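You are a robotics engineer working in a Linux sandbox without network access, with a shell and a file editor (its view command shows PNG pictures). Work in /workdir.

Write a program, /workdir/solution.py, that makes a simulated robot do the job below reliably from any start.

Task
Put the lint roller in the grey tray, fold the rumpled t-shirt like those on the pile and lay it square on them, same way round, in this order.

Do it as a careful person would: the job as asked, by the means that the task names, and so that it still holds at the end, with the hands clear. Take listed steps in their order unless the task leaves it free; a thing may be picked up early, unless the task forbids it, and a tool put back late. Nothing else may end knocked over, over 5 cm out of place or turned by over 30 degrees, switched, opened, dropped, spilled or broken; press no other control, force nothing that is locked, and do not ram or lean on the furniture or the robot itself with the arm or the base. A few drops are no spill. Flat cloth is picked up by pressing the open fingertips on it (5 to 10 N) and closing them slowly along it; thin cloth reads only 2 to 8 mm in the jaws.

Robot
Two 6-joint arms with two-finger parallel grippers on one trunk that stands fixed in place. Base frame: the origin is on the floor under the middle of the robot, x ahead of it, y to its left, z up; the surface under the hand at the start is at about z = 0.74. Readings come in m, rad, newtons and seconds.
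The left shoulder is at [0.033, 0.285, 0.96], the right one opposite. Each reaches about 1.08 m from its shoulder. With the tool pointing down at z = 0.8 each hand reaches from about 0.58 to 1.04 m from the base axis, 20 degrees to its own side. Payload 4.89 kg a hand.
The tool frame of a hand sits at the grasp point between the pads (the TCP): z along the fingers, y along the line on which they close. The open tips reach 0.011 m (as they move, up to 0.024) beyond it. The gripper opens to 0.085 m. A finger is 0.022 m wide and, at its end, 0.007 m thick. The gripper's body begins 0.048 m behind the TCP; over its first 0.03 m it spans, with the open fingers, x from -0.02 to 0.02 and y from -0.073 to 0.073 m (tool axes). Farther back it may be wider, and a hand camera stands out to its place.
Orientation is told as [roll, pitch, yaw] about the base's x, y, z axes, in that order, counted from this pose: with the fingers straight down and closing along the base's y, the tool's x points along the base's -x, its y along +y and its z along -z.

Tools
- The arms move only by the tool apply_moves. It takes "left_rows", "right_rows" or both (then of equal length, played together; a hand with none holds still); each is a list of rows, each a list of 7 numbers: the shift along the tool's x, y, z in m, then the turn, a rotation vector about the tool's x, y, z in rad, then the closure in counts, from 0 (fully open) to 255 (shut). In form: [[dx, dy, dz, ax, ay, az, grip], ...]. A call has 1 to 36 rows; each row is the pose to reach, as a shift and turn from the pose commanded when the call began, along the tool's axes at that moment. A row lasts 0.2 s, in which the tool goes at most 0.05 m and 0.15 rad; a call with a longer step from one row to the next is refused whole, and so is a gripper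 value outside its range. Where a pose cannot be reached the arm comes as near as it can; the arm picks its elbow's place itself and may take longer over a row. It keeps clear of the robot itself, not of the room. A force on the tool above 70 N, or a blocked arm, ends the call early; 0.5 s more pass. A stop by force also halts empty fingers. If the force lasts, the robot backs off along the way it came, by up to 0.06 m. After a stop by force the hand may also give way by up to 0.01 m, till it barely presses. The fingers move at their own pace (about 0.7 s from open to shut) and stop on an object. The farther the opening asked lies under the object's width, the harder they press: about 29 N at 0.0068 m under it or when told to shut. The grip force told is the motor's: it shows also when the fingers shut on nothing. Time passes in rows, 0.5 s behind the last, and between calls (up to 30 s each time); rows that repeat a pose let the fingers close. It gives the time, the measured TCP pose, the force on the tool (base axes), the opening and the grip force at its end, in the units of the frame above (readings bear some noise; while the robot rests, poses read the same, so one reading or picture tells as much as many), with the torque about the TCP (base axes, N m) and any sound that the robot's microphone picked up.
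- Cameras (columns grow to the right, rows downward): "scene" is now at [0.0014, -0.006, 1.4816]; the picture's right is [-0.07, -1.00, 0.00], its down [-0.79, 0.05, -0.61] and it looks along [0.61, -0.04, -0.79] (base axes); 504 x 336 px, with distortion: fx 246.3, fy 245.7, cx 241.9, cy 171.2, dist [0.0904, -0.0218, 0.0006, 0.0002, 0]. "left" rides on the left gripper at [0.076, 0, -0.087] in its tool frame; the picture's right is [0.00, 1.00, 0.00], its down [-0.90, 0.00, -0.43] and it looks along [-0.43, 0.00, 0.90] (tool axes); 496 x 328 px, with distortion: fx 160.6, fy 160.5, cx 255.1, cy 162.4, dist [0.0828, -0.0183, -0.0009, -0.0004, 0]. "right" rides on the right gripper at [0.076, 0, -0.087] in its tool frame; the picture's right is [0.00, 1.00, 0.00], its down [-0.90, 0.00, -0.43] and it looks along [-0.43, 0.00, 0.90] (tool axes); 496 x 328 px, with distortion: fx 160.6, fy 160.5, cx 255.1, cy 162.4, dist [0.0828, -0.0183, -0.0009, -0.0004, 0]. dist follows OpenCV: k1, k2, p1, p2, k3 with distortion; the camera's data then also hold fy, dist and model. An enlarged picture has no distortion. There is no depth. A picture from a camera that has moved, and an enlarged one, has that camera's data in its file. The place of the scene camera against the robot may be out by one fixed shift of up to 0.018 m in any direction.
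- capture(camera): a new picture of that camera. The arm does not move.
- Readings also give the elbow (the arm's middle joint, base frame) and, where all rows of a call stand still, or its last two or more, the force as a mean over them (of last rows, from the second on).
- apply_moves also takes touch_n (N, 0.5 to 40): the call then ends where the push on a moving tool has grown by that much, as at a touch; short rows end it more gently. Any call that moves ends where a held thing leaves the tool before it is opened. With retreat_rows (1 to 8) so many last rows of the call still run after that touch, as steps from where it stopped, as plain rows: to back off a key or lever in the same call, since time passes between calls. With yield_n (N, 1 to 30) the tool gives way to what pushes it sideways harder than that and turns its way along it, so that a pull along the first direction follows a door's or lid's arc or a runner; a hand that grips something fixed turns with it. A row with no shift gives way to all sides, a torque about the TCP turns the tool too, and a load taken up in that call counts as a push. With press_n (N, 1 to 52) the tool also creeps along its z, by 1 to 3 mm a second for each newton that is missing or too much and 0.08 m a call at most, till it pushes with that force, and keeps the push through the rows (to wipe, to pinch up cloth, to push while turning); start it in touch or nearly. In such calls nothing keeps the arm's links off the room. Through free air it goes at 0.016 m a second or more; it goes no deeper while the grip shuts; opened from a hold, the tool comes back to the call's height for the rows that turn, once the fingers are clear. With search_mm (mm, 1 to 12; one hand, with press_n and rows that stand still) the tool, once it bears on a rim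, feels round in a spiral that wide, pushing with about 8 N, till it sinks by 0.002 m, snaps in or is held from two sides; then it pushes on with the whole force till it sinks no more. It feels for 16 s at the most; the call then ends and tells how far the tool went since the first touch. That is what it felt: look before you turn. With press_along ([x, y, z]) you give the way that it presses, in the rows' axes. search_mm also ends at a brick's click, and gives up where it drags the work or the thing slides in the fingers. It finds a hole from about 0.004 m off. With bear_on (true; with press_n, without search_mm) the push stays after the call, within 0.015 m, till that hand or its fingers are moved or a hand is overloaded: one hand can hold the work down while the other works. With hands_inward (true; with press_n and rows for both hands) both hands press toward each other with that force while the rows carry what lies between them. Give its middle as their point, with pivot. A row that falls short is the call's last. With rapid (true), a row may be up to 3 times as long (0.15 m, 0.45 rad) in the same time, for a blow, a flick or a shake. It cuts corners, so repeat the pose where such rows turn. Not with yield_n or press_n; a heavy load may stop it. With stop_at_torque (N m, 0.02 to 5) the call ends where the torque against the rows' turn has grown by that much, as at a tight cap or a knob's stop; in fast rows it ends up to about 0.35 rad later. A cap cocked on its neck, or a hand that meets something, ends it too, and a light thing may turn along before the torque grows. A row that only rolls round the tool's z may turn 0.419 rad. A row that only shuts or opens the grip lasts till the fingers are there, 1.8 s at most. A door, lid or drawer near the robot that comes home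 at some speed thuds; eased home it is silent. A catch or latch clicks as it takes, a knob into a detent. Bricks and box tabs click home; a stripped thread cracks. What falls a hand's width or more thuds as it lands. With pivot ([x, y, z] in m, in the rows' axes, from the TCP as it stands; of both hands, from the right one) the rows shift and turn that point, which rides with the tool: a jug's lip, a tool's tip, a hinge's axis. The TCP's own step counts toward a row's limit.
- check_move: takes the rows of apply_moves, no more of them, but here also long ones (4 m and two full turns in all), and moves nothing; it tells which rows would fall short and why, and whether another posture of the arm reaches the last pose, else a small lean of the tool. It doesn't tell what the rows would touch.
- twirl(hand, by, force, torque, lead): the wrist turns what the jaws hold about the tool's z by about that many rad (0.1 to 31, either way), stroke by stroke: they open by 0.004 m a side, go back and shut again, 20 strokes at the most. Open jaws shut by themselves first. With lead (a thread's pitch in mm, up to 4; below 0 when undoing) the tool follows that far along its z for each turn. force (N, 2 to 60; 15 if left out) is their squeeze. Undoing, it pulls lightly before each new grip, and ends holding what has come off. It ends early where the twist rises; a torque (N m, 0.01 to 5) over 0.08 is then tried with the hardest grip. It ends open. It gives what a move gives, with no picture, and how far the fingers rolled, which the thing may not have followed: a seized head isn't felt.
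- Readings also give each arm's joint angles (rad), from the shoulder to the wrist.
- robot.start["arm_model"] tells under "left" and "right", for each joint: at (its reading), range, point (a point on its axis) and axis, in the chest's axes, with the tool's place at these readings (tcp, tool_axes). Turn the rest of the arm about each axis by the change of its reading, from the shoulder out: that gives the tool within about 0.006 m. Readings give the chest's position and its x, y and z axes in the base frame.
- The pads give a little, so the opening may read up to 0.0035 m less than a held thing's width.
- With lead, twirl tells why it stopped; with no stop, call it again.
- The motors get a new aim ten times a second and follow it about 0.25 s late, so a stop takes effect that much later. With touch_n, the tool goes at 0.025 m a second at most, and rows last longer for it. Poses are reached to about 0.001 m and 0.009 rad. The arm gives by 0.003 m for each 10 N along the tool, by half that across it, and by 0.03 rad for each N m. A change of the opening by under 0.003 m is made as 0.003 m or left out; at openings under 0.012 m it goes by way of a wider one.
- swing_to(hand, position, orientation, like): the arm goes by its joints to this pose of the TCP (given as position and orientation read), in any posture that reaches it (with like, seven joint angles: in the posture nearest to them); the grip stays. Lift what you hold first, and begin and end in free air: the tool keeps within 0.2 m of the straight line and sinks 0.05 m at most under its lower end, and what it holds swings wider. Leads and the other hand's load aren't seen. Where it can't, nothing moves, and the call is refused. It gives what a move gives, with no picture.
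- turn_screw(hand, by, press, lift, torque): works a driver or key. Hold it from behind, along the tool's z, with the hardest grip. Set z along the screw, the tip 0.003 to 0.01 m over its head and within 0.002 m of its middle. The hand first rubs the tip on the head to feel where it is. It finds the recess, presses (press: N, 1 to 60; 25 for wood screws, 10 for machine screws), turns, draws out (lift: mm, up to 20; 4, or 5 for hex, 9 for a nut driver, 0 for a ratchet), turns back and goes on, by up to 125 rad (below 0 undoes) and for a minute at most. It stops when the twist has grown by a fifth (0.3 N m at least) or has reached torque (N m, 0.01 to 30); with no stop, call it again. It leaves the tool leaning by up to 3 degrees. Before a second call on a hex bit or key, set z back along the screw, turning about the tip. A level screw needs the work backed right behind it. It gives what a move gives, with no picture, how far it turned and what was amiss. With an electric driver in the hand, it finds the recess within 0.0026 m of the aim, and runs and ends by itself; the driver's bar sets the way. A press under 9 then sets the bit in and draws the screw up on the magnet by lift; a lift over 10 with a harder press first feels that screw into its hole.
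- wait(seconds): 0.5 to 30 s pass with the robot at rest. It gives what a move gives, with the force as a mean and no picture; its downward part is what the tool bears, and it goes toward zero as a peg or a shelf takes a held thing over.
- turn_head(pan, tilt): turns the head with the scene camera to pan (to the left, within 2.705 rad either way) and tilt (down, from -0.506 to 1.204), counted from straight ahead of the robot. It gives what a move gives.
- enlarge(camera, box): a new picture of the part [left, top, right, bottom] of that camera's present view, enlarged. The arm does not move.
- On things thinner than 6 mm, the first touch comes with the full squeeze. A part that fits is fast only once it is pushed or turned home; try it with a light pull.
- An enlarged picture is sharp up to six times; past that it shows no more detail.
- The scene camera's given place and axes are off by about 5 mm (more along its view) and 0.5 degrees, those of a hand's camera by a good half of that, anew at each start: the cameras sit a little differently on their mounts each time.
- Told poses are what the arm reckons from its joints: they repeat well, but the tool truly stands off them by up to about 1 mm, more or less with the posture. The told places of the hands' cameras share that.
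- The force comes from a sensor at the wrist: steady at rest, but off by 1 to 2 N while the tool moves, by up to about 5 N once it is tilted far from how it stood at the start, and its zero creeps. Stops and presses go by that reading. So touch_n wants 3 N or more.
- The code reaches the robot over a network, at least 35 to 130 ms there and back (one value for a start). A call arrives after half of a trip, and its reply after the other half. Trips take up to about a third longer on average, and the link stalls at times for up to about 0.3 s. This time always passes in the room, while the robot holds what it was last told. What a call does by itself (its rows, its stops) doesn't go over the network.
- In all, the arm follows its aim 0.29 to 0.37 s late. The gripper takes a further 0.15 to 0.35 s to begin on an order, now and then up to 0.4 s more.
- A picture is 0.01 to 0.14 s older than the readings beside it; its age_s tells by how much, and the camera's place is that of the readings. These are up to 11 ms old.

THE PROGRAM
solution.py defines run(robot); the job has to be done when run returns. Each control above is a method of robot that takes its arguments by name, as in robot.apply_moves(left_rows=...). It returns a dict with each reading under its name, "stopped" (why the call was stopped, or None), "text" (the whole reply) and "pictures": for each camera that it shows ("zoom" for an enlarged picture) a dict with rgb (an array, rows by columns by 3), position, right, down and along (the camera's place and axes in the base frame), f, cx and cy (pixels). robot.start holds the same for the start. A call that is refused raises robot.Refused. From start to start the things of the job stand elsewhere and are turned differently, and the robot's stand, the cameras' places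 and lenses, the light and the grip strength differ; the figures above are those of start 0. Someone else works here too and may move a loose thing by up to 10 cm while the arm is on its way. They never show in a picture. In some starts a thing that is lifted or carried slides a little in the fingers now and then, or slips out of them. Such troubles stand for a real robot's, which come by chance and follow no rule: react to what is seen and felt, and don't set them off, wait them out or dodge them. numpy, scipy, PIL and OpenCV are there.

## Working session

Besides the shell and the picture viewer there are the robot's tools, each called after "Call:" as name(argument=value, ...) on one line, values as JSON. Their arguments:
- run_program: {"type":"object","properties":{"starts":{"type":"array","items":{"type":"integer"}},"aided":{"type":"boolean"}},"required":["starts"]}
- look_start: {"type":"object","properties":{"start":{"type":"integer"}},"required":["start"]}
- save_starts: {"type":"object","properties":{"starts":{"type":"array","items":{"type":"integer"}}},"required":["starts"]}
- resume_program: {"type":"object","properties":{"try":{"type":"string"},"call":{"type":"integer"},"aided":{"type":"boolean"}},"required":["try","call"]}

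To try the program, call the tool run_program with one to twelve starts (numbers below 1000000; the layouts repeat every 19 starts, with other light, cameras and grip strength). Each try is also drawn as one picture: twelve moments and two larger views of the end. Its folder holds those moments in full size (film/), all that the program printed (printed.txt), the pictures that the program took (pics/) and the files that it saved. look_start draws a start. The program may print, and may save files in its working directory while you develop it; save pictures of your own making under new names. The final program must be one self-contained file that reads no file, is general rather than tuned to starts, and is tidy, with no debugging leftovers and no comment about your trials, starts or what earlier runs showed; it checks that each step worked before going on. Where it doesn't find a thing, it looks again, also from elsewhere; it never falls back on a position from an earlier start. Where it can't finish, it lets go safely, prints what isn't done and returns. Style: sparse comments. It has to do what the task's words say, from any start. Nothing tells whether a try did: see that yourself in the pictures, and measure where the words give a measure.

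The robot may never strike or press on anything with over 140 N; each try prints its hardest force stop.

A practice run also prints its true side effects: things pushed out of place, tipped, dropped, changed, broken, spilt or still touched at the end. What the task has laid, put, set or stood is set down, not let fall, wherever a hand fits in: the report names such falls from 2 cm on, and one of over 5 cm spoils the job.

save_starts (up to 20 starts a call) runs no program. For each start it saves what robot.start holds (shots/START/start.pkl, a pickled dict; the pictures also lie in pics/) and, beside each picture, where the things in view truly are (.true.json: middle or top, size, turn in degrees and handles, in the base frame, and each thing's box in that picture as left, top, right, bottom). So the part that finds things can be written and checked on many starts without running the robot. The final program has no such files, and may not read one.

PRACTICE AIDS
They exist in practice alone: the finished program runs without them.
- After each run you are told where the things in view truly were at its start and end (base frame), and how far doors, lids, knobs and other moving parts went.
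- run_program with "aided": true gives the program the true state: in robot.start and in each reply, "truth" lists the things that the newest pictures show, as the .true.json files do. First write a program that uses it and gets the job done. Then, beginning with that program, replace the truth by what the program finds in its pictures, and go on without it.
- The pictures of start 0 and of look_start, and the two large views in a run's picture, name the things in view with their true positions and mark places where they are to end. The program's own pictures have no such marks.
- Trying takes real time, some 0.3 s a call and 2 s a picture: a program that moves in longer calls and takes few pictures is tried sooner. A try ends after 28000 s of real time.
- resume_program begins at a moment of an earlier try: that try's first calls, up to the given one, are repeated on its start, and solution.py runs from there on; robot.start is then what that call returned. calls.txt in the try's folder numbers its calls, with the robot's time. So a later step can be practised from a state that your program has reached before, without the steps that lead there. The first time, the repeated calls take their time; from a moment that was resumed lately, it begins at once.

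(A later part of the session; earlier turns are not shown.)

```bash
cd /workdir && ls && wc -l src/* dev/*.py && cat src/a_geom.py src/b_motion.py
```

```text
dev
pics
runs
shots
solution.py
src
start0
v
  132 src/a_geom.py
  114 src/b_motion.py
  117 src/c_view.py
  159 src/d_find.py
  212 src/e_job.py
  161 src/f_cloth.py
   80 dev/base0.py
    9 dev/build.py
   14 dev/e1.py
   19 dev/e2.py
   31 dev/e3.py
    9 dev/e4.py
   62 dev/e5.py
   15 dev/e6.py
   28 dev/e7.py
   46 dev/fake.py
   76 dev/harness.py
   24 dev/kin.py
   37 dev/lib.py
   14 dev/mont.py
   11 dev/t1.py
   16 dev/t2.py
   17 dev/t3.py
    8 dev/t4.py
   10 dev/t5.py
   28 dev/t6.py
   11 dev/t7.py
   19 dev/t8.py
   47 dev/x.py
 1526 total
"""Lint roller into the tray; then spread the t-shirt, fold it and lay it on the pile."""
import numpy as np
import cv2
from scipy import ndimage, optimize
from scipy.spatial.transform import Rotation

HANDS = ('left', 'right')
SIDE = {'left': 1, 'right': -1}
OTHER = {'left': 'right', 'right': 'left'}
UP = np.array([0.0, 0.0, 1.0])
DOWNWARD = np.diag([-1.0, 1.0, -1.0])
OPEN, SHUT = 0.085, 0.0


class Trouble(Exception):
    """A step did not work out."""


# ---------------------------------------------------------------- geometry

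def unit(v):
    v = np.asarray(v, float)
    return v / max(np.linalg.norm(v), 1e-9)


def norm(v):
    return float(np.linalg.norm(v))


def at(xy, z):
    return np.array([xy[0], xy[1], z], float)


def heading(v):
    return float(np.arctan2(v[1], v[0]))


def along(angle):
    return np.array([np.cos(angle), np.sin(angle)])


def across(v):
    return np.array([-v[1], v[0]])


def wrap(angle, period=2 * np.pi):
    return (angle + period / 2) % period - period / 2


def rotation(rotvec):
    return cv2.Rodrigues(np.asarray(rotvec, float))[0]


def rotvec(matrix):
    return Rotation.from_matrix(matrix).as_rotvec()


def tool(yaw=0.0, lean=0.0):
    """Fingers down, turned by yaw, then leaning toward that heading about the closing line."""
    return rotation([0, 0, yaw]) @ rotation([0, -lean, 0]) @ DOWNWARD


def tip_length(opening):
    """How far the fingertips reach beyond the TCP."""
    return 0.024 - 0.057 * (1 - np.sqrt(1 - ((opening / 2 - 0.006) / 0.057) ** 2))


class Arm:
    """Closed-form kinematics of one arm, elbow up."""

    def __init__(self, hand, start):
        model = start['arm_model'][hand]
        point = np.array(model['point']) + start['chest position']
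        self.side = SIDE[hand]
        self.base = point[0]
        self.limits = np.array(model['range'])[[0, 1, 3, 4, 5, 6]]
        axis = np.array(model['axis'])

        def length(i, j):
            return norm(np.cross(point[j] - point[i], axis[i]))
        self.upper, self.fore = length(1, 3), length(3, 4)
        self.offset = abs((point[5] - point[0]) @ axis[1])
        tcp = np.array(model['tcp']) + start['chest position']
        self.hand = abs((tcp - point[5]) @ axis[6])
        self.wrist = abs((point[6] - point[5]) @ axis[5])

    def solve(self, p, R):
        """Joint angles, the links' end points and the reach to spare; None if out of range."""
        z = R[:, 2]
        centre = p - self.hand * z - self.base
        out = centre[0] ** 2 + centre[1] ** 2 - self.offset ** 2
        if out < 0.005:
            return None
        out = np.sqrt(out)
        pan = heading(centre) + self.side * np.arctan2(self.offset, out)
        e, n = at(along(pan), 0), at(across(along(pan)), 0)
        sideways = self.side * (z @ n)
        if abs(sideways) > 0.93:
            return None
        phi = np.arctan2(-z[2], z @ e)
        w = np.sin(phi) * e + np.cos(phi) * UP
        a, b = out - self.wrist * np.sin(phi), centre[2] - self.wrist * np.cos(phi)
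        spare = self.upper + self.fore - np.hypot(a, b)
        bend = (a * a + b * b - self.upper ** 2 - self.fore ** 2) / (2 * self.upper * self.fore)
        if abs(bend) > 0.998:
            return None
        elbow = np.arccos(bend)
        lift = np.arctan2(a, b) - np.arctan2(self.fore * np.sin(elbow), self.upper + self.fore * bend)
        x = R[:, 0]
        roll = np.arctan2(self.side * (x @ np.cross(z, w)), -x @ w)
        q = np.array([-self.side * pan, lift, elbow, lift + elbow + np.pi / 2 - phi,
                      np.pi / 2 + np.arcsin(sideways), roll])
        if np.any(q < self.limits[:, 0] + 0.05) or np.any(q > self.limits[:, 1] - 0.05):
            return None
        joint = self.upper * (np.sin(lift) * e + np.cos(lift) * UP)
        inward = -self.side * self.offset * n
        chain = [inward, joint + inward, joint, a * e + b * UP, a * e + b * UP + inward, centre]
        return q, np.array(chain + [p - 0.03 * z - self.base]) + self.base, spare

    def reaches(self, p, R, spare=0.012):
        found = self.solve(p, R)
        return found is not None and found[2] >= spare

    def lean_to_reach(self, p, R, most=2.2):
        """R, leaning outward just as far as the reach needs."""
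        axis = at(across(unit((p - self.base)[:2])), 0)
        for spare in (0.025, 0.008):
            for lean in np.arange(0, most + 0.01, 0.04):
                leaning = rotation(-lean * axis) @ R
                if self.reaches(p, leaning, spare):
                    return leaning
        return None


# ---------------------------------------------------------------- motion

class Goal:
    """Where a hand is to go; what is None stays. R leans by itself where the reach needs it."""

    def __init__(self, p=None, R=None, opening=None):
        self.p = None if p is None else np.array(p, float)
        self.R, self.opening = R, opening


class Leg:
    """One straight stretch for one or both hands; pace is the longest step of a row."""

    def __init__(self, goals=None, pace=0.048, rows=1, **hands):
        self.goals, self.pace, self.rows = dict(goals or {}, **hands), pace, rows


FAST = 0.13


class Hands:
    def __init__(self, robot):
        self.robot = robot
        self.now = robot.start
        self.arm = {h: Arm(h, robot.start) for h in HANDS}
        self.p, self.R, self.opening = {}, {}, {}
        for h in HANDS:
            self.sync(h)
            self.opening[h] = OPEN if self.gap(h) > 0.02 else SHUT
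        self.wanted = dict(self.R)

    def pose(self, h):
        turn = Rotation.from_euler('xyz', self.now[h + '_orientation']).as_matrix()
        return np.array(self.now[h + '_position'], float), turn @ DOWNWARD

    def sync(self, h):
        self.p[h], self.R[h] = self.pose(h)

    def gap(self, h):
        return self.now[h + '_opening']

    def squeeze(self, h):
        return self.now[h + '_finger_force']

    def force(self, h):
        return np.array(self.now[h + '_force'], float)

    def plan(self, legs, state=None):
        """Rows as absolute poses for each hand, and the orientations wanted at the end."""
        moving = [h for h in HANDS if any(h in leg.goals for leg in legs)]
        now = {h: (self.p[h], self.R[h], self.opening[h], self.wanted[h]) for h in moving}
        now.update(state or {})
        rows = {h: [] for h in moving}
        for leg in legs:
            begin, end = dict(now), {}
            for h in moving:
                goal, (p, _, opening, wanted) = leg.goals.get(h, Goal()), now[h]
                end[h] = (p if goal.p is None else goal.p, wanted if goal.R is None else goal.R,
                          opening if goal.opening is None else goal.opening)
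            pieces = max(1, int(np.ceil(max(norm(end[h][0] - now[h][0]) for h in moving) / (8 * 0.048))))
            for piece in range(1, pieces + 1):
                part, to = piece / pieces, {}
                for h in moving:
                    p0, R0, opening0, wanted0 = begin[h]
                    p = p0 + part * (end[h][0] - p0)
                    wanted = wanted0 @ rotation(part * rotvec(wanted0.T @ end[h][1]))
                    still = norm(p - p0) < 1e-6 and norm(wanted - wanted0) < 1e-6
                    R = R0 if still else self.arm[h].lean_to_reach(p, wanted)
                    if R is None:
                        raise Trouble(f'the {h} hand cannot reach {np.round(p, 2)}')
                    to[h] = (p, R, opening0 + part * (end[h][2] - opening0), wanted)
                turns = {h: rotvec(now[h][1].T @ to[h][1]) for h in moving}
                turn_pace = 0.14 if leg.pace <= 0.05 else 0.3
                count = max([leg.rows] + [int(np.ceil(max(norm(to[h][0] - now[h][0]) / leg.pace,
                                                           norm(turns[h]) / turn_pace))) for h in moving])
                for h in moving:
                    p0, R0, opening0, _ = now[h]
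                    rows[h] += [(p0 + u * (to[h][0] - p0), R0 @ rotation(u * turns[h]),
                                 opening0 + u * (to[h][2] - opening0)) for u in np.arange(1, count + 1) / count]
                now = to
        return rows, {h: now[h][3] for h in moving}

    def go(self, *legs, **options):
        """Play the legs. Returns True where a touch that was asked for ended them."""
        rows, wanted = self.plan(legs)
        if any(leg.pace > 0.05 for leg in legs):
            options['rapid'] = True
        count = len(next(iter(rows.values())))
        for first in range(0, count, 36):
            batch = {h: poses[first:first + 36] for h, poses in rows.items()}
            call = {h + '_rows': [[*map(float, self.R[h].T @ (p - self.p[h])), *map(float, rotvec(self.R[h].T @ R)),
                                   float(np.clip(255 * (1 - opening / OPEN), 0, 255))] for p, R, opening in poses]
                    for h, poses in batch.items()}
            try:
                self.now = self.robot.apply_moves(**call, **options)
            except self.robot.Refused as refusal:
                raise Trouble(f'a move was refused: {refusal}')
            short = 'out of reach' in self.now['text']
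            for h, poses in batch.items():
                self.p[h], self.R[h], self.opening[h] = poses[-1]
                self.wanted[h] = wanted[h]
                off = norm(self.pose(h)[0] - self.p[h])
                if self.now['stopped'] or short or (off > 0.002 and self.p[h][2] > self.clear_height):
                    self.sync(h)
                    short = short and (off > 0.01 or len(batch) > 1)
            if self.now['stopped'] and 'touch_n' in options and 'as was asked' in self.now['stopped']:
                return True
            if self.now['stopped'] or short:
                raise Trouble(self.now['stopped'] or 'a move fell short')
        return False

    clear_height = 0.85
```

```bash
cd /workdir && cat src/c_view.py src/d_find.py src/e_job.py
```

```text
# ---------------------------------------------------------------- pictures

def project(picture, points):
    d = np.asarray(points, np.float32) - np.asarray(picture['position'], np.float32)
    axes = np.array([picture['right'], picture['down'], picture['along']], np.float32)
    x, y, z = np.moveaxis(d @ axes.T, -1, 0)
    z = np.maximum(z, 1e-3)
    x, y = np.clip(x / z, -2.2, 2.2), np.clip(y / z, -2.2, 2.2)
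    if picture.get('dist') is not None:
        k1, k2, p1, p2, k3 = np.float32(picture['dist'])
        r2 = np.minimum(x * x + y * y, 3.2)
        k = 1 + r2 * (k1 + r2 * (k2 + r2 * k3))
        x, y = (x * k + 2 * p1 * x * y + p2 * (r2 + 2 * x * x),
                y * k + p1 * (r2 + 2 * y * y) + 2 * p2 * x * y)
    return np.stack([picture['cx'] + picture['f'] * x, picture['cy'] + picture.get('fy', picture['f']) * y], -1)


def ray(picture, pixel):
    f = picture['f']
    matrix = np.array([[f, 0, picture['cx']], [0, picture.get('fy', f), picture['cy']], [0, 0, 1]])
    dist = np.asarray(picture['dist'], float) if picture.get('dist') is not None else None
    x, y = cv2.undistortPoints(np.array([[pixel]], float), matrix, dist).ravel()
    return unit(x * np.asarray(picture['right']) + y * np.asarray(picture['down']) + picture['along'])


class Grid:
    """A map of a level plane: rows run with x, columns with y."""

    def __init__(self, low, high, cell):
        self.low, self.cell = np.array(low, float), cell
        self.shape = tuple(np.ceil((np.array(high) - self.low) / cell).astype(int) + 1)
        self.xy = np.float32(self.low + cell * np.moveaxis(np.indices(self.shape), 0, -1))

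    def pixels(self, xy):
        return ((np.asarray(xy) - self.low) / self.cell)[..., ::-1]

    def places(self, pixels):
        return self.low + self.cell * np.asarray(pixels, float)[..., ::-1]

    def fill(self, polygon):
        mask = np.zeros(self.shape, np.uint8)
        cv2.fillPoly(mask, [np.int32(np.round(16 * self.pixels(polygon)))], 1, shift=4)
        return mask > 0

    def disc(self, radius):
        size = 2 * max(1, int(round(radius / self.cell))) + 1
        return cv2.getStructuringElement(cv2.MORPH_ELLIPSE, (size, size))

    def morph(self, mask, kind, radius):
        return cv2.morphologyEx(np.uint8(mask), kind, self.disc(radius)) > 0

    def blobs(self, mask, least):
        """Connected parts of at least that area, the largest first."""
        count, labels, stats, _ = cv2.connectedComponentsWithStats(np.uint8(mask))
        order = 1 + np.argsort(-stats[1:, cv2.CC_STAT_AREA])
        return [labels == i for i in order if stats[i, cv2.CC_STAT_AREA] * self.cell ** 2 >= least]

    def area(self, mask):
        return np.count_nonzero(mask) * self.cell ** 2

    def outline(self, mask):
        contours = cv2.findContours(np.uint8(mask), cv2.RETR_EXTERNAL, cv2.CHAIN_APPROX_NONE)[0]
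        return self.places(max(contours, key=len)[:, 0])

    def view(self, picture, z):
        """The picture's colours on the plane at height z, and where they are valid."""
        uv = np.float32(project(picture, np.dstack([self.xy, np.full(self.shape, z, np.float32)])))
        rgb = cv2.remap(picture['rgb'], uv, None, cv2.INTER_LINEAR)
        seen = cv2.remap(np.uint8(~picture['hidden']), uv, None, cv2.INTER_NEAREST) > 0
        return rgb, seen


def tint(rgb):
    """Above 0 for blue, below 0 for wood, near 0 for grey and white."""
    rgb = np.float32(rgb)
    return (rgb[..., 2] - rgb[..., 0]) / (rgb[..., 2] + rgb[..., 0] + 12)


def robot_mask(picture, hands):
    """Where the arms and grippers stand in a picture."""
    mask = np.zeros(picture['rgb'].shape[:2], np.uint8)
    balls = []
    for h in HANDS:
        p, R = hands.pose(h)
        found = hands.arm[h].solve(p, R)
        own = norm(p + R @ [0.076, 0, -0.087] - picture['position']) < 0.03
        if found is not None:
            chain = list(found[1][:-1]) + [p - 0.15 * R[:, 2]]
            for a, b, radius in zip(chain, chain[1:], (0.085, 0.075, 0.068, 0.062, 0.062, 0.055)):
                balls += [(a + u * (b - a), radius) for u in np.linspace(0, 1, 3 + int(norm(b - a) / 0.03))]
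            balls += [(chain[5] - 0.04 * R[:, 2], 0.06), (chain[1] + 0.3 * (chain[1] - chain[2]), 0.08)]
        if not own:
            balls.append((p + R @ [0.07, 0, -0.095], 0.04))
        half = hands.gap(h) / 2
        tip = tip_length(2 * half)
        parts = [[(x, y, z) for x in (-0.03, 0.03) for y in (-0.04, 0.04) for z in (-0.15, -0.052)]]
        for s in (-1, 1):
            parts.append([(x, s * (half + y), z) for x in (-0.013, 0.013) for y in (-0.002, 0.012)
                          for z in (tip + 0.002, tip - 0.045)])
            parts.append([(x, s * y, z) for x in (-0.021, 0.021)
                          for y, z in ((half - 0.002, tip - 0.04), (half + 0.03, tip - 0.042), (0.075, -0.07), (0, -0.085))])
        for part in parts:
            corners = p + np.array(part) @ R.T
            if np.any((corners - picture['position']) @ picture['along'] > 0.02):
                pairs = [a + u * (b - a) for a in corners for b in corners for u in (0.2, 0.4)]
                ahead = [q for q in pairs + list(corners) if (q - picture['position']) @ picture['along'] > 0.01]
                cv2.fillConvexPoly(mask, cv2.convexHull(np.int32(project(picture, np.array(ahead)))), 1)
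    ring = np.array([along(a) for a in np.linspace(0, 2 * np.pi, 12, endpoint=False)])
    for centre, radius in balls:
        sight = centre - picture['position']
        if sight @ picture['along'] > 0.3 * norm(sight) and norm(sight) > 1.2 * radius:
            a = unit(np.cross(sight, picture['down']))
            rim = centre + 1.08 * radius * (ring[:, :1] * a + ring[:, 1:] * np.cross(unit(sight), a))
            cv2.fillConvexPoly(mask, cv2.convexHull(np.int32(project(picture, rim))), 1)
    return mask > 0


WOOD_TINT, CLOTH_TINT = -0.31, 0.26


def colour_cast(pictures):
    """How far a camera's tints are off, judged by the wooden top."""
    values = np.concatenate([tint(p['rgb'])[~p['hidden'] & (p['rgb'].max(2) > 70)] for p in pictures])
    values = values[values < -0.2]
    if len(values) < 2000:
        return 0.0
    counts, edges = np.histogram(values, np.arange(-0.5, -0.245, 0.005))
    return float(edges[np.argmax(ndimage.gaussian_filter1d(np.float32(counts), 3))] - WOOD_TINT)


class Map:
    """One or more pictures laid on a level plane; each cell is taken from the steepest view of it."""

    def __init__(self, grid, pictures, z):
        self.grid, self.z = grid, z
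        self.rgb = np.zeros(grid.shape + (3,), np.uint8)
        self.tint = np.zeros(grid.shape, np.float32)
        best = np.full(grid.shape, np.inf, np.float32)
        for picture in pictures:
            rgb, seen = grid.view(picture, z)
            x, y, height = picture['position'] - at((0, 0), z)
            cost = np.float32(np.hypot(grid.xy[..., 0] - x, grid.xy[..., 1] - y) / height + picture['doubt'])
            take = seen & (cost < best)
            best[take] = cost[take]
            self.rgb[take] = rgb[take]
            self.tint[take] = (tint(rgb) - picture['cast'])[take]
        self.seen = np.isfinite(best)
        self.wood = self.seen & (self.tint < -0.225)
        self.blue = self.seen & (self.tint > 0.12)

    def cloth(self, within=True):
        """Blue parts out to their true edges, with prints and dark folds filled in."""
        grid = self.grid
        core = grid.morph(self.blue & within, cv2.MORPH_OPEN, 0.004)
        mask = grid.morph(core, cv2.MORPH_DILATE, 0.008) & self.seen & (self.tint > -0.06) & within
        return ndimage.binary_fill_holes(mask)


class Box:
    """A rectangle on a plane; its length runs along the heading yaw."""

    def __init__(self, centre, length, width, yaw):
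        self.centre, self.length, self.width, self.yaw = np.array(centre, float), length, width, yaw

    @classmethod
    def around(cls, points):
        centre, (a, b), angle = cv2.minAreaRect(np.float32(points))
        yaw = np.radians(angle) + (0 if a >= b else np.pi / 2)
        return cls(centre, max(a, b), min(a, b), wrap(yaw, np.pi))

    def place(self, ahead, left):
        return self.centre + ahead * along(self.yaw) + left * across(along(self.yaw))

    def local(self, points):
        return (np.asarray(points) - self.centre) @ np.array([along(self.yaw), across(along(self.yaw))]).T

    def corners(self, margin=0.0):
        a, b = self.length / 2 + margin, self.width / 2 + margin
        return np.array([self.place(a, b), self.place(a, -b), self.place(-a, -b), self.place(-a, b)])


def find_table(top):
    """Near, far, right and left bounds of the wooden top."""
    grid = top.grid
    parts = grid.blobs(grid.morph(top.wood, cv2.MORPH_OPEN, 0.012), 0.03)
    if not parts:
        return None
    wood = np.any(parts, 0)
    rows = np.flatnonzero(wood.sum(1) * grid.cell > 0.3)
    columns = np.flatnonzero(wood.sum(0) * grid.cell > 0.15)
    if not len(rows) or not len(columns):
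        return None
    (near, right), (far, left) = grid.places([[columns[0], rows[0]], [columns[-1], rows[-1]]])
    return near, far, right, left


def grey_things(top, table):
    grid = top.grid
    cloth = grid.morph(top.cloth(), cv2.MORPH_DILATE, 0.006)
    mask = top.seen & (top.tint > -0.17) & ~cloth & table
    return grid.blobs(ndimage.binary_fill_holes(grid.morph(mask, cv2.MORPH_OPEN, 0.005)), 0.003)


def whole(top, mask):
    """Nothing of the thing can be hidden or out of the picture."""
    return bool(top.seen[top.grid.morph(mask, cv2.MORPH_DILATE, 0.008)].all())


def find_tray(top, table):
    for mask in grey_things(top, table):
        box = Box.around(top.grid.outline(mask))
        if 0.24 < box.length < 0.4 and 0.09 < box.width < 0.2 and whole(top, mask):
            return box
    return None


def find_roller(top, table):
    """A box whose heading points from the handle to the roll."""
    grid = top.grid
    for mask in grey_things(top, table):
        points = grid.xy[mask].astype(float)
        middle = points.mean(0)
        axis = np.linalg.svd(points - middle, full_matrices=False)[2][0]
        for _ in range(2):
            s = (points - middle) @ axis
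            low, high = s.min(), s.max()
            ends = [points[abs(s - low - part * (high - low)) < 0.02] for part in (0.2, 0.75)]
            if min(map(len, ends)) == 0:
                break
            if len(ends[0]) > len(ends[1]):
                axis = -axis
        else:
            handle, roll = (end.mean(0) for end in ends)
            width = len(ends[1]) * grid.cell ** 2 / 0.04
            if 0.17 < high - low < 0.28 and 0.035 < width < 0.08 and whole(top, mask):
                axis = unit(roll - handle)
                s = (points - handle) @ axis
                return Box(handle + axis * (s.min() + s.max()) / 2, np.ptp(s), width, heading(axis))
    return None


def fit_box(points, yaw):
    """The rectangle that the middle parts of an outline's four sides follow."""
    box = Box.around(points)
    if abs(wrap(box.yaw - yaw, np.pi)) > np.pi / 4:
        box = Box(box.centre, box.width, box.length, box.yaw + np.pi / 2)
    box.yaw = yaw + wrap(box.yaw - yaw, np.pi)
    for _ in range(3):
        a, b = box.local(points).T
        sides = [(a, b, abs(b) < 0.42 * box.width, 1), (b, a, abs(a) < 0.42 * box.length, -1)]
        edges, turns = [], []
        for depth, run, middle, sense in sides:
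            for sign in (1, -1):
                on = middle & (sign * depth > 0)
                if on.sum() < 10:
                    return box
                edges.append(np.mean(depth[on]))
                turns.append((-sense * np.polyfit(run[on], depth[on], 1)[0], np.ptp(run[on]) ** 3))
        turn = np.average([t for t, _ in turns], weights=[w for _, w in turns])
        box = Box(box.place((edges[0] + edges[1]) / 2, (edges[2] + edges[3]) / 2),
                  edges[0] - edges[1], edges[2] - edges[3], box.yaw + turn)
    return box


def find_pile(top, table):
    """The blue thing with the squarest outline."""
    found = []
    for mask in top.grid.blobs(top.cloth(table), 0.06):
        box = Box.around(top.grid.outline(mask))
        found.append((top.grid.area(mask) / (box.length * box.width), mask))
    if not found:
        return None
    fullness, mask = max(found, key=lambda item: item[0])
    return mask if fullness > 0.8 else None


# ---------------------------------------------------------------- the job

class Job:
    def __init__(self, robot):
        self.robot = robot
        self.hands = Hands(robot)
        self.go = self.hands.go
        self.z = 0.74
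        self.level = {h: self.z for h in HANDS}
        self.cast = {}
        self.first = [self.label(camera, robot.start['pictures'][camera]) for camera in HANDS + ('scene',)]

    # ---- looking

    def label(self, camera, picture):
        picture = dict(picture, rgb=np.ascontiguousarray(picture['rgb'], np.uint8),
                       position=np.array(picture['position'], float), doubt=float(camera == 'scene'))
        picture['hidden'] = robot_mask(picture, self.hands)
        if camera not in self.cast:
            self.cast[camera] = colour_cast([picture])
        picture['cast'] = self.cast[camera]
        return picture

    def picture(self, camera):
        return self.label(camera, self.robot.capture(camera=camera)['pictures'][camera])

    def enlarged(self, camera, picture, points):
        """A sharper picture of the part of the view that holds these points."""
        height, width = picture['rgb'].shape[:2]
        uv = project(picture, points)
        low = np.clip(uv.min(0) - 3, 0, (width - 30, height - 20))
        high = np.clip(uv.max(0) + 3, low + (30, 20), (width, height))
        reply = self.robot.enlarge(camera=camera, box=[int(v) for v in (*low, *high)])
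        return self.label(camera, reply['pictures']['zoom'])

    def over(self, h, xy, height):
        """A goal from which the hand's camera looks down on that place, as nearly as the arm reaches."""
        p = at(xy, self.z + height)
        arm = self.hands.arm[h]
        p[0] = max(p[0], 0.36)
        for _ in range(40):
            if arm.lean_to_reach(p, tool(), 0.25) is not None:
                break
            p[:2] += 0.02 * unit(arm.base[:2] - p[:2])
        return Goal(p, tool(), OPEN)

    def on_table(self, grid, margin=0.012):
        near, far, right, left = self.table
        return grid.fill([(near + margin, right + margin), (far - margin, right + margin),
                          (far - margin, left - margin), (near + margin, left - margin)])

    def survey(self):
        room = Grid((0.1, -1.3), (1.5, 1.3), 0.006)
        self.table = find_table(Map(room, self.first, self.z))
        for pan in (0.0, 0.6, -0.6):
            if self.table is None:
                self.robot.turn_head(pan=pan, tilt=0.85)
                self.table = find_table(Map(room, [self.picture('scene')], self.z))
        if self.table is None:
            raise Trouble('the table is not in sight')
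        near, far, right, left = self.table
        for shift in (0.0, 0.1, -0.08):
            self.go(Leg(left=self.over('left', (near + 0.27 + shift, left - 0.3), 0.42),
                        right=self.over('right', (near + 0.33 + shift, right + 0.3), 0.45), pace=FAST))
            self.cast = {'scene': self.cast['scene']}
            pictures = [self.picture(h) for h in HANDS]
            seen = find_table(Map(room, pictures, self.z))
            if seen is None:
                continue
            self.table = (seen[0], far, seen[2], seen[3])
            self.grid = Grid((seen[0] - 0.15, seen[2] - 0.03), (far, seen[3] + 0.03), 0.003)
            top = Map(self.grid, pictures, self.z + 0.03)
            table = self.on_table(self.grid)
            self.tray, pile = find_tray(top, table), find_pile(top, table)
            save('survey', top.rgb) #D
            if self.tray is not None and pile is not None:
                self.pile = Box.around(self.grid.outline(pile))
                return pictures
        raise Trouble('the tray or the pile is not in sight')

    def feel(self, spots):
        """Heights of the surfaces under these places, by a light touch of the shut fingers."""
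        hands, heights = self.hands, {}
        self.go(Leg({h: Goal(at(xy, z + 0.1), tool(), SHUT) for h, (xy, z) in spots.items()}, FAST),
                Leg({h: Goal(at(xy, z + 0.04)) for h, (xy, z) in spots.items()}))
        for h, (xy, z) in spots.items():
            idle = hands.force(h)[2]
            if not self.go(Leg({h: Goal(at(xy, z - 0.01))}, 0.003), touch_n=5):
                raise Trouble('no surface was felt')
            p, R = hands.pose(h)
            heights[h] = p[2] - fingertip_depth(R, SHUT)
            note('felt', h, heights[h], hands.force(h)[2] - idle) #D
        self.go(Leg({h: Goal(at(xy, z + 0.15)) for h, (xy, z) in spots.items()}, FAST))
        return heights

    def measure_pile(self):
        spot = self.pile.place(-0.1, 0)
        bare = self.tray.place(-0.05, 0.12)
        heights = self.feel({'left': (bare, self.z), 'right': (spot, self.z + 0.045)})
        self.z, self.pile_z = heights['left'], heights['right']
        self.go(Leg(left=self.over('left', self.tray.place(0.02, 0), 0.33),
                    right=self.over('right', self.pile.place(0.01, 0), 0.42), pace=FAST))
        picture = self.picture('right')
        sharp = self.enlarged('right', picture, [at(c, self.pile_z) for c in self.pile.corners(0.04)])
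        grid = Grid(self.pile.centre - 0.3, self.pile.centre + 0.3, 0.002)
        top = Map(grid, [sharp], self.pile_z - 0.004)
        mask = find_pile(top, grid.fill(self.pile.corners(0.04)))
        save('pile', top.rgb) #D
        if mask is None:
            raise Trouble('the pile is not in sight')
        self.pile = fit_box(grid.outline(mask), self.pile.yaw)
        note('pile', self.pile.centre, self.pile.length, self.pile.width, np.degrees(self.pile.yaw), self.pile_z, whole(top, mask)) #D

    # ---- the roller and the tray

    def locate(self, finder, pictures, z):
        return finder(Map(self.grid, pictures, z), self.on_table(self.grid))

    def search(self, finder, z, near):
        """Look for a thing from where the hands are, then from other places."""
        x, y = near
        for offset in (None, (0.0, 0.42), (0.1, 0.5), (-0.1, 0.36), (0.22, 0.45)):
            if offset is not None:
                middle = np.clip(y, self.table[2] + 0.4, self.table[3] - 0.4)
                self.go(Leg({h: self.over(h, (x + offset[0], middle + 0.22 * SIDE[h]), offset[1]) for h in HANDS}, FAST))
            pictures = [self.picture(h) for h in HANDS]
            pictures.sort(key=lambda picture: norm(picture['position'][:2] - near))
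            for views in ([pictures[0]], [pictures[1]], pictures):
                found = self.locate(finder, views, z)
                if found is not None:
                    return found
        return None

    def roller_plan(self, roller, hands=HANDS):
        """The hand, grip and laying pose with the least lean."""
        grip = at(roller.place(BALANCE, 0), self.z + ROLL)
        options = []
        for h in hands:
            arm = self.hands.arm[h]
            for lean in np.arange(0, 0.61, 0.05):
                for flip in (0, np.pi):
                    yaw = wrap(roller.yaw + flip)
                    for sign in (1, -1):
                        R = tool(yaw, sign * lean)
                        if abs(yaw) > 2.2 or not all(arm.reaches(grip + dz * UP, R) for dz in (0, 0.1)):
                            continue
                        for ahead in (0, np.pi):
                            turn = wrap(self.tray.yaw + ahead - roller.yaw)
                            spot = at(self.tray.centre + BALANCE * along(roller.yaw + turn), self.z + ROLL + TRAY_FLOOR)
                            laid = tool(yaw + turn, sign * lean)
                            if abs(yaw + turn) < 2.9 and all(arm.reaches(spot + dz * UP, laid) for dz in (0, 0.1)):
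                                options.append((lean + 0.2 * abs(turn) + 0.1 * abs(yaw), h, grip, R, spot, laid))
        return min(options, key=lambda option: option[0])[1:] if options else None

    def rest(self, h):
        """A place out of the other hand's way."""
        y = (self.table[3] - 0.1, self.table[2] + 0.15)[h == 'right']
        y = max(y, 0.45) if h == 'left' else min(y, -0.45)
        return self.over(h, (0.45, y), 0.4)

    def stow_roller(self):
        hands = self.hands
        near = (self.tray.centre + 2 * self.pile.centre) / 3
        for _ in range(6):
            roller = self.search(find_roller, self.z + ROLL, near)
            if roller is None:
                raise Trouble('the lint roller is not in sight')
            near = roller.centre
            plan = self.roller_plan(roller)
            if plan is None:
                raise Trouble('the lint roller is out of reach')
            h = plan[0]
            self.go(Leg({h: Goal(plan[1] + 0.16 * UP, plan[2], OPEN), OTHER[h]: self.rest(OTHER[h])}, FAST))
            closer = self.locate(find_roller, [self.picture(h)], self.z + ROLL)
            note('roller', roller.centre, np.degrees(roller.yaw), closer and (closer.centre, np.degrees(closer.yaw), closer.length, closer.width)) #D
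            plan = self.roller_plan(closer or roller, [h])
            if plan is None:
                continue
            _, grip, R, spot, laid = plan
            self.go(Leg({h: Goal(grip + 0.07 * UP, R, OPEN)}), Leg({h: Goal(grip)}, 0.03))
            self.go(Leg({h: Goal(opening=SHUT)}))
            note('roller gap', hands.gap(h)) #D
            self.go(Leg({h: Goal(grip + 0.2 * UP)}))
            self.go(Leg({h: Goal(at(spot, self.z + 0.23), laid)}), Leg({h: Goal(spot + 0.012 * UP)}))
            self.go(Leg({h: Goal(spot)}, 0.003), touch_n=4)
            self.go(Leg({h: Goal(opening=0.064)}), Leg({h: Goal(spot + 0.15 * UP)}))
            self.go(Leg({h: self.rest(h)}, FAST))
            return

    def slide_tray(self, shift):
        """Take the tray by its left wall and slide it along the table."""
        hands = self.hands
        self.go(Leg(left=self.over('left', self.tray.place(0.02, 0), 0.3), pace=FAST))
        self.tray = self.search(find_tray, self.z + TRAY_RIM, self.tray.centre) or self.tray
        note('tray', self.tray.centre, self.tray.length, self.tray.width, np.degrees(self.tray.yaw)) #D
        grip = at(self.tray.place(0, self.tray.width / 2 - 0.005), self.z + 0.036)
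        self.go(Leg(left=Goal(grip + 0.08 * UP, tool(self.tray.yaw), 0.03), pace=FAST))
        self.go(Leg(left=Goal(grip), pace=0.03), Leg(left=Goal(opening=SHUT)))
        note('tray gap', hands.gap('left')) #D
        self.go(Leg(left=Goal(grip + at(shift, 0)), pace=0.02), Leg(left=Goal(opening=0.03)),
                Leg(left=Goal(grip + at(shift, 0.12))))
        self.tray.centre += shift


ROLL, BALANCE, TRAY_FLOOR, TRAY_RIM = 0.0255, 0.035, 0.004, 0.028


def fingertip_depth(R, opening):
    """How far below the TCP the fingertips' lowest edge lies."""
    return -tip_length(opening) * R[2, 2] + 0.011 * abs(R[2, 0])
```

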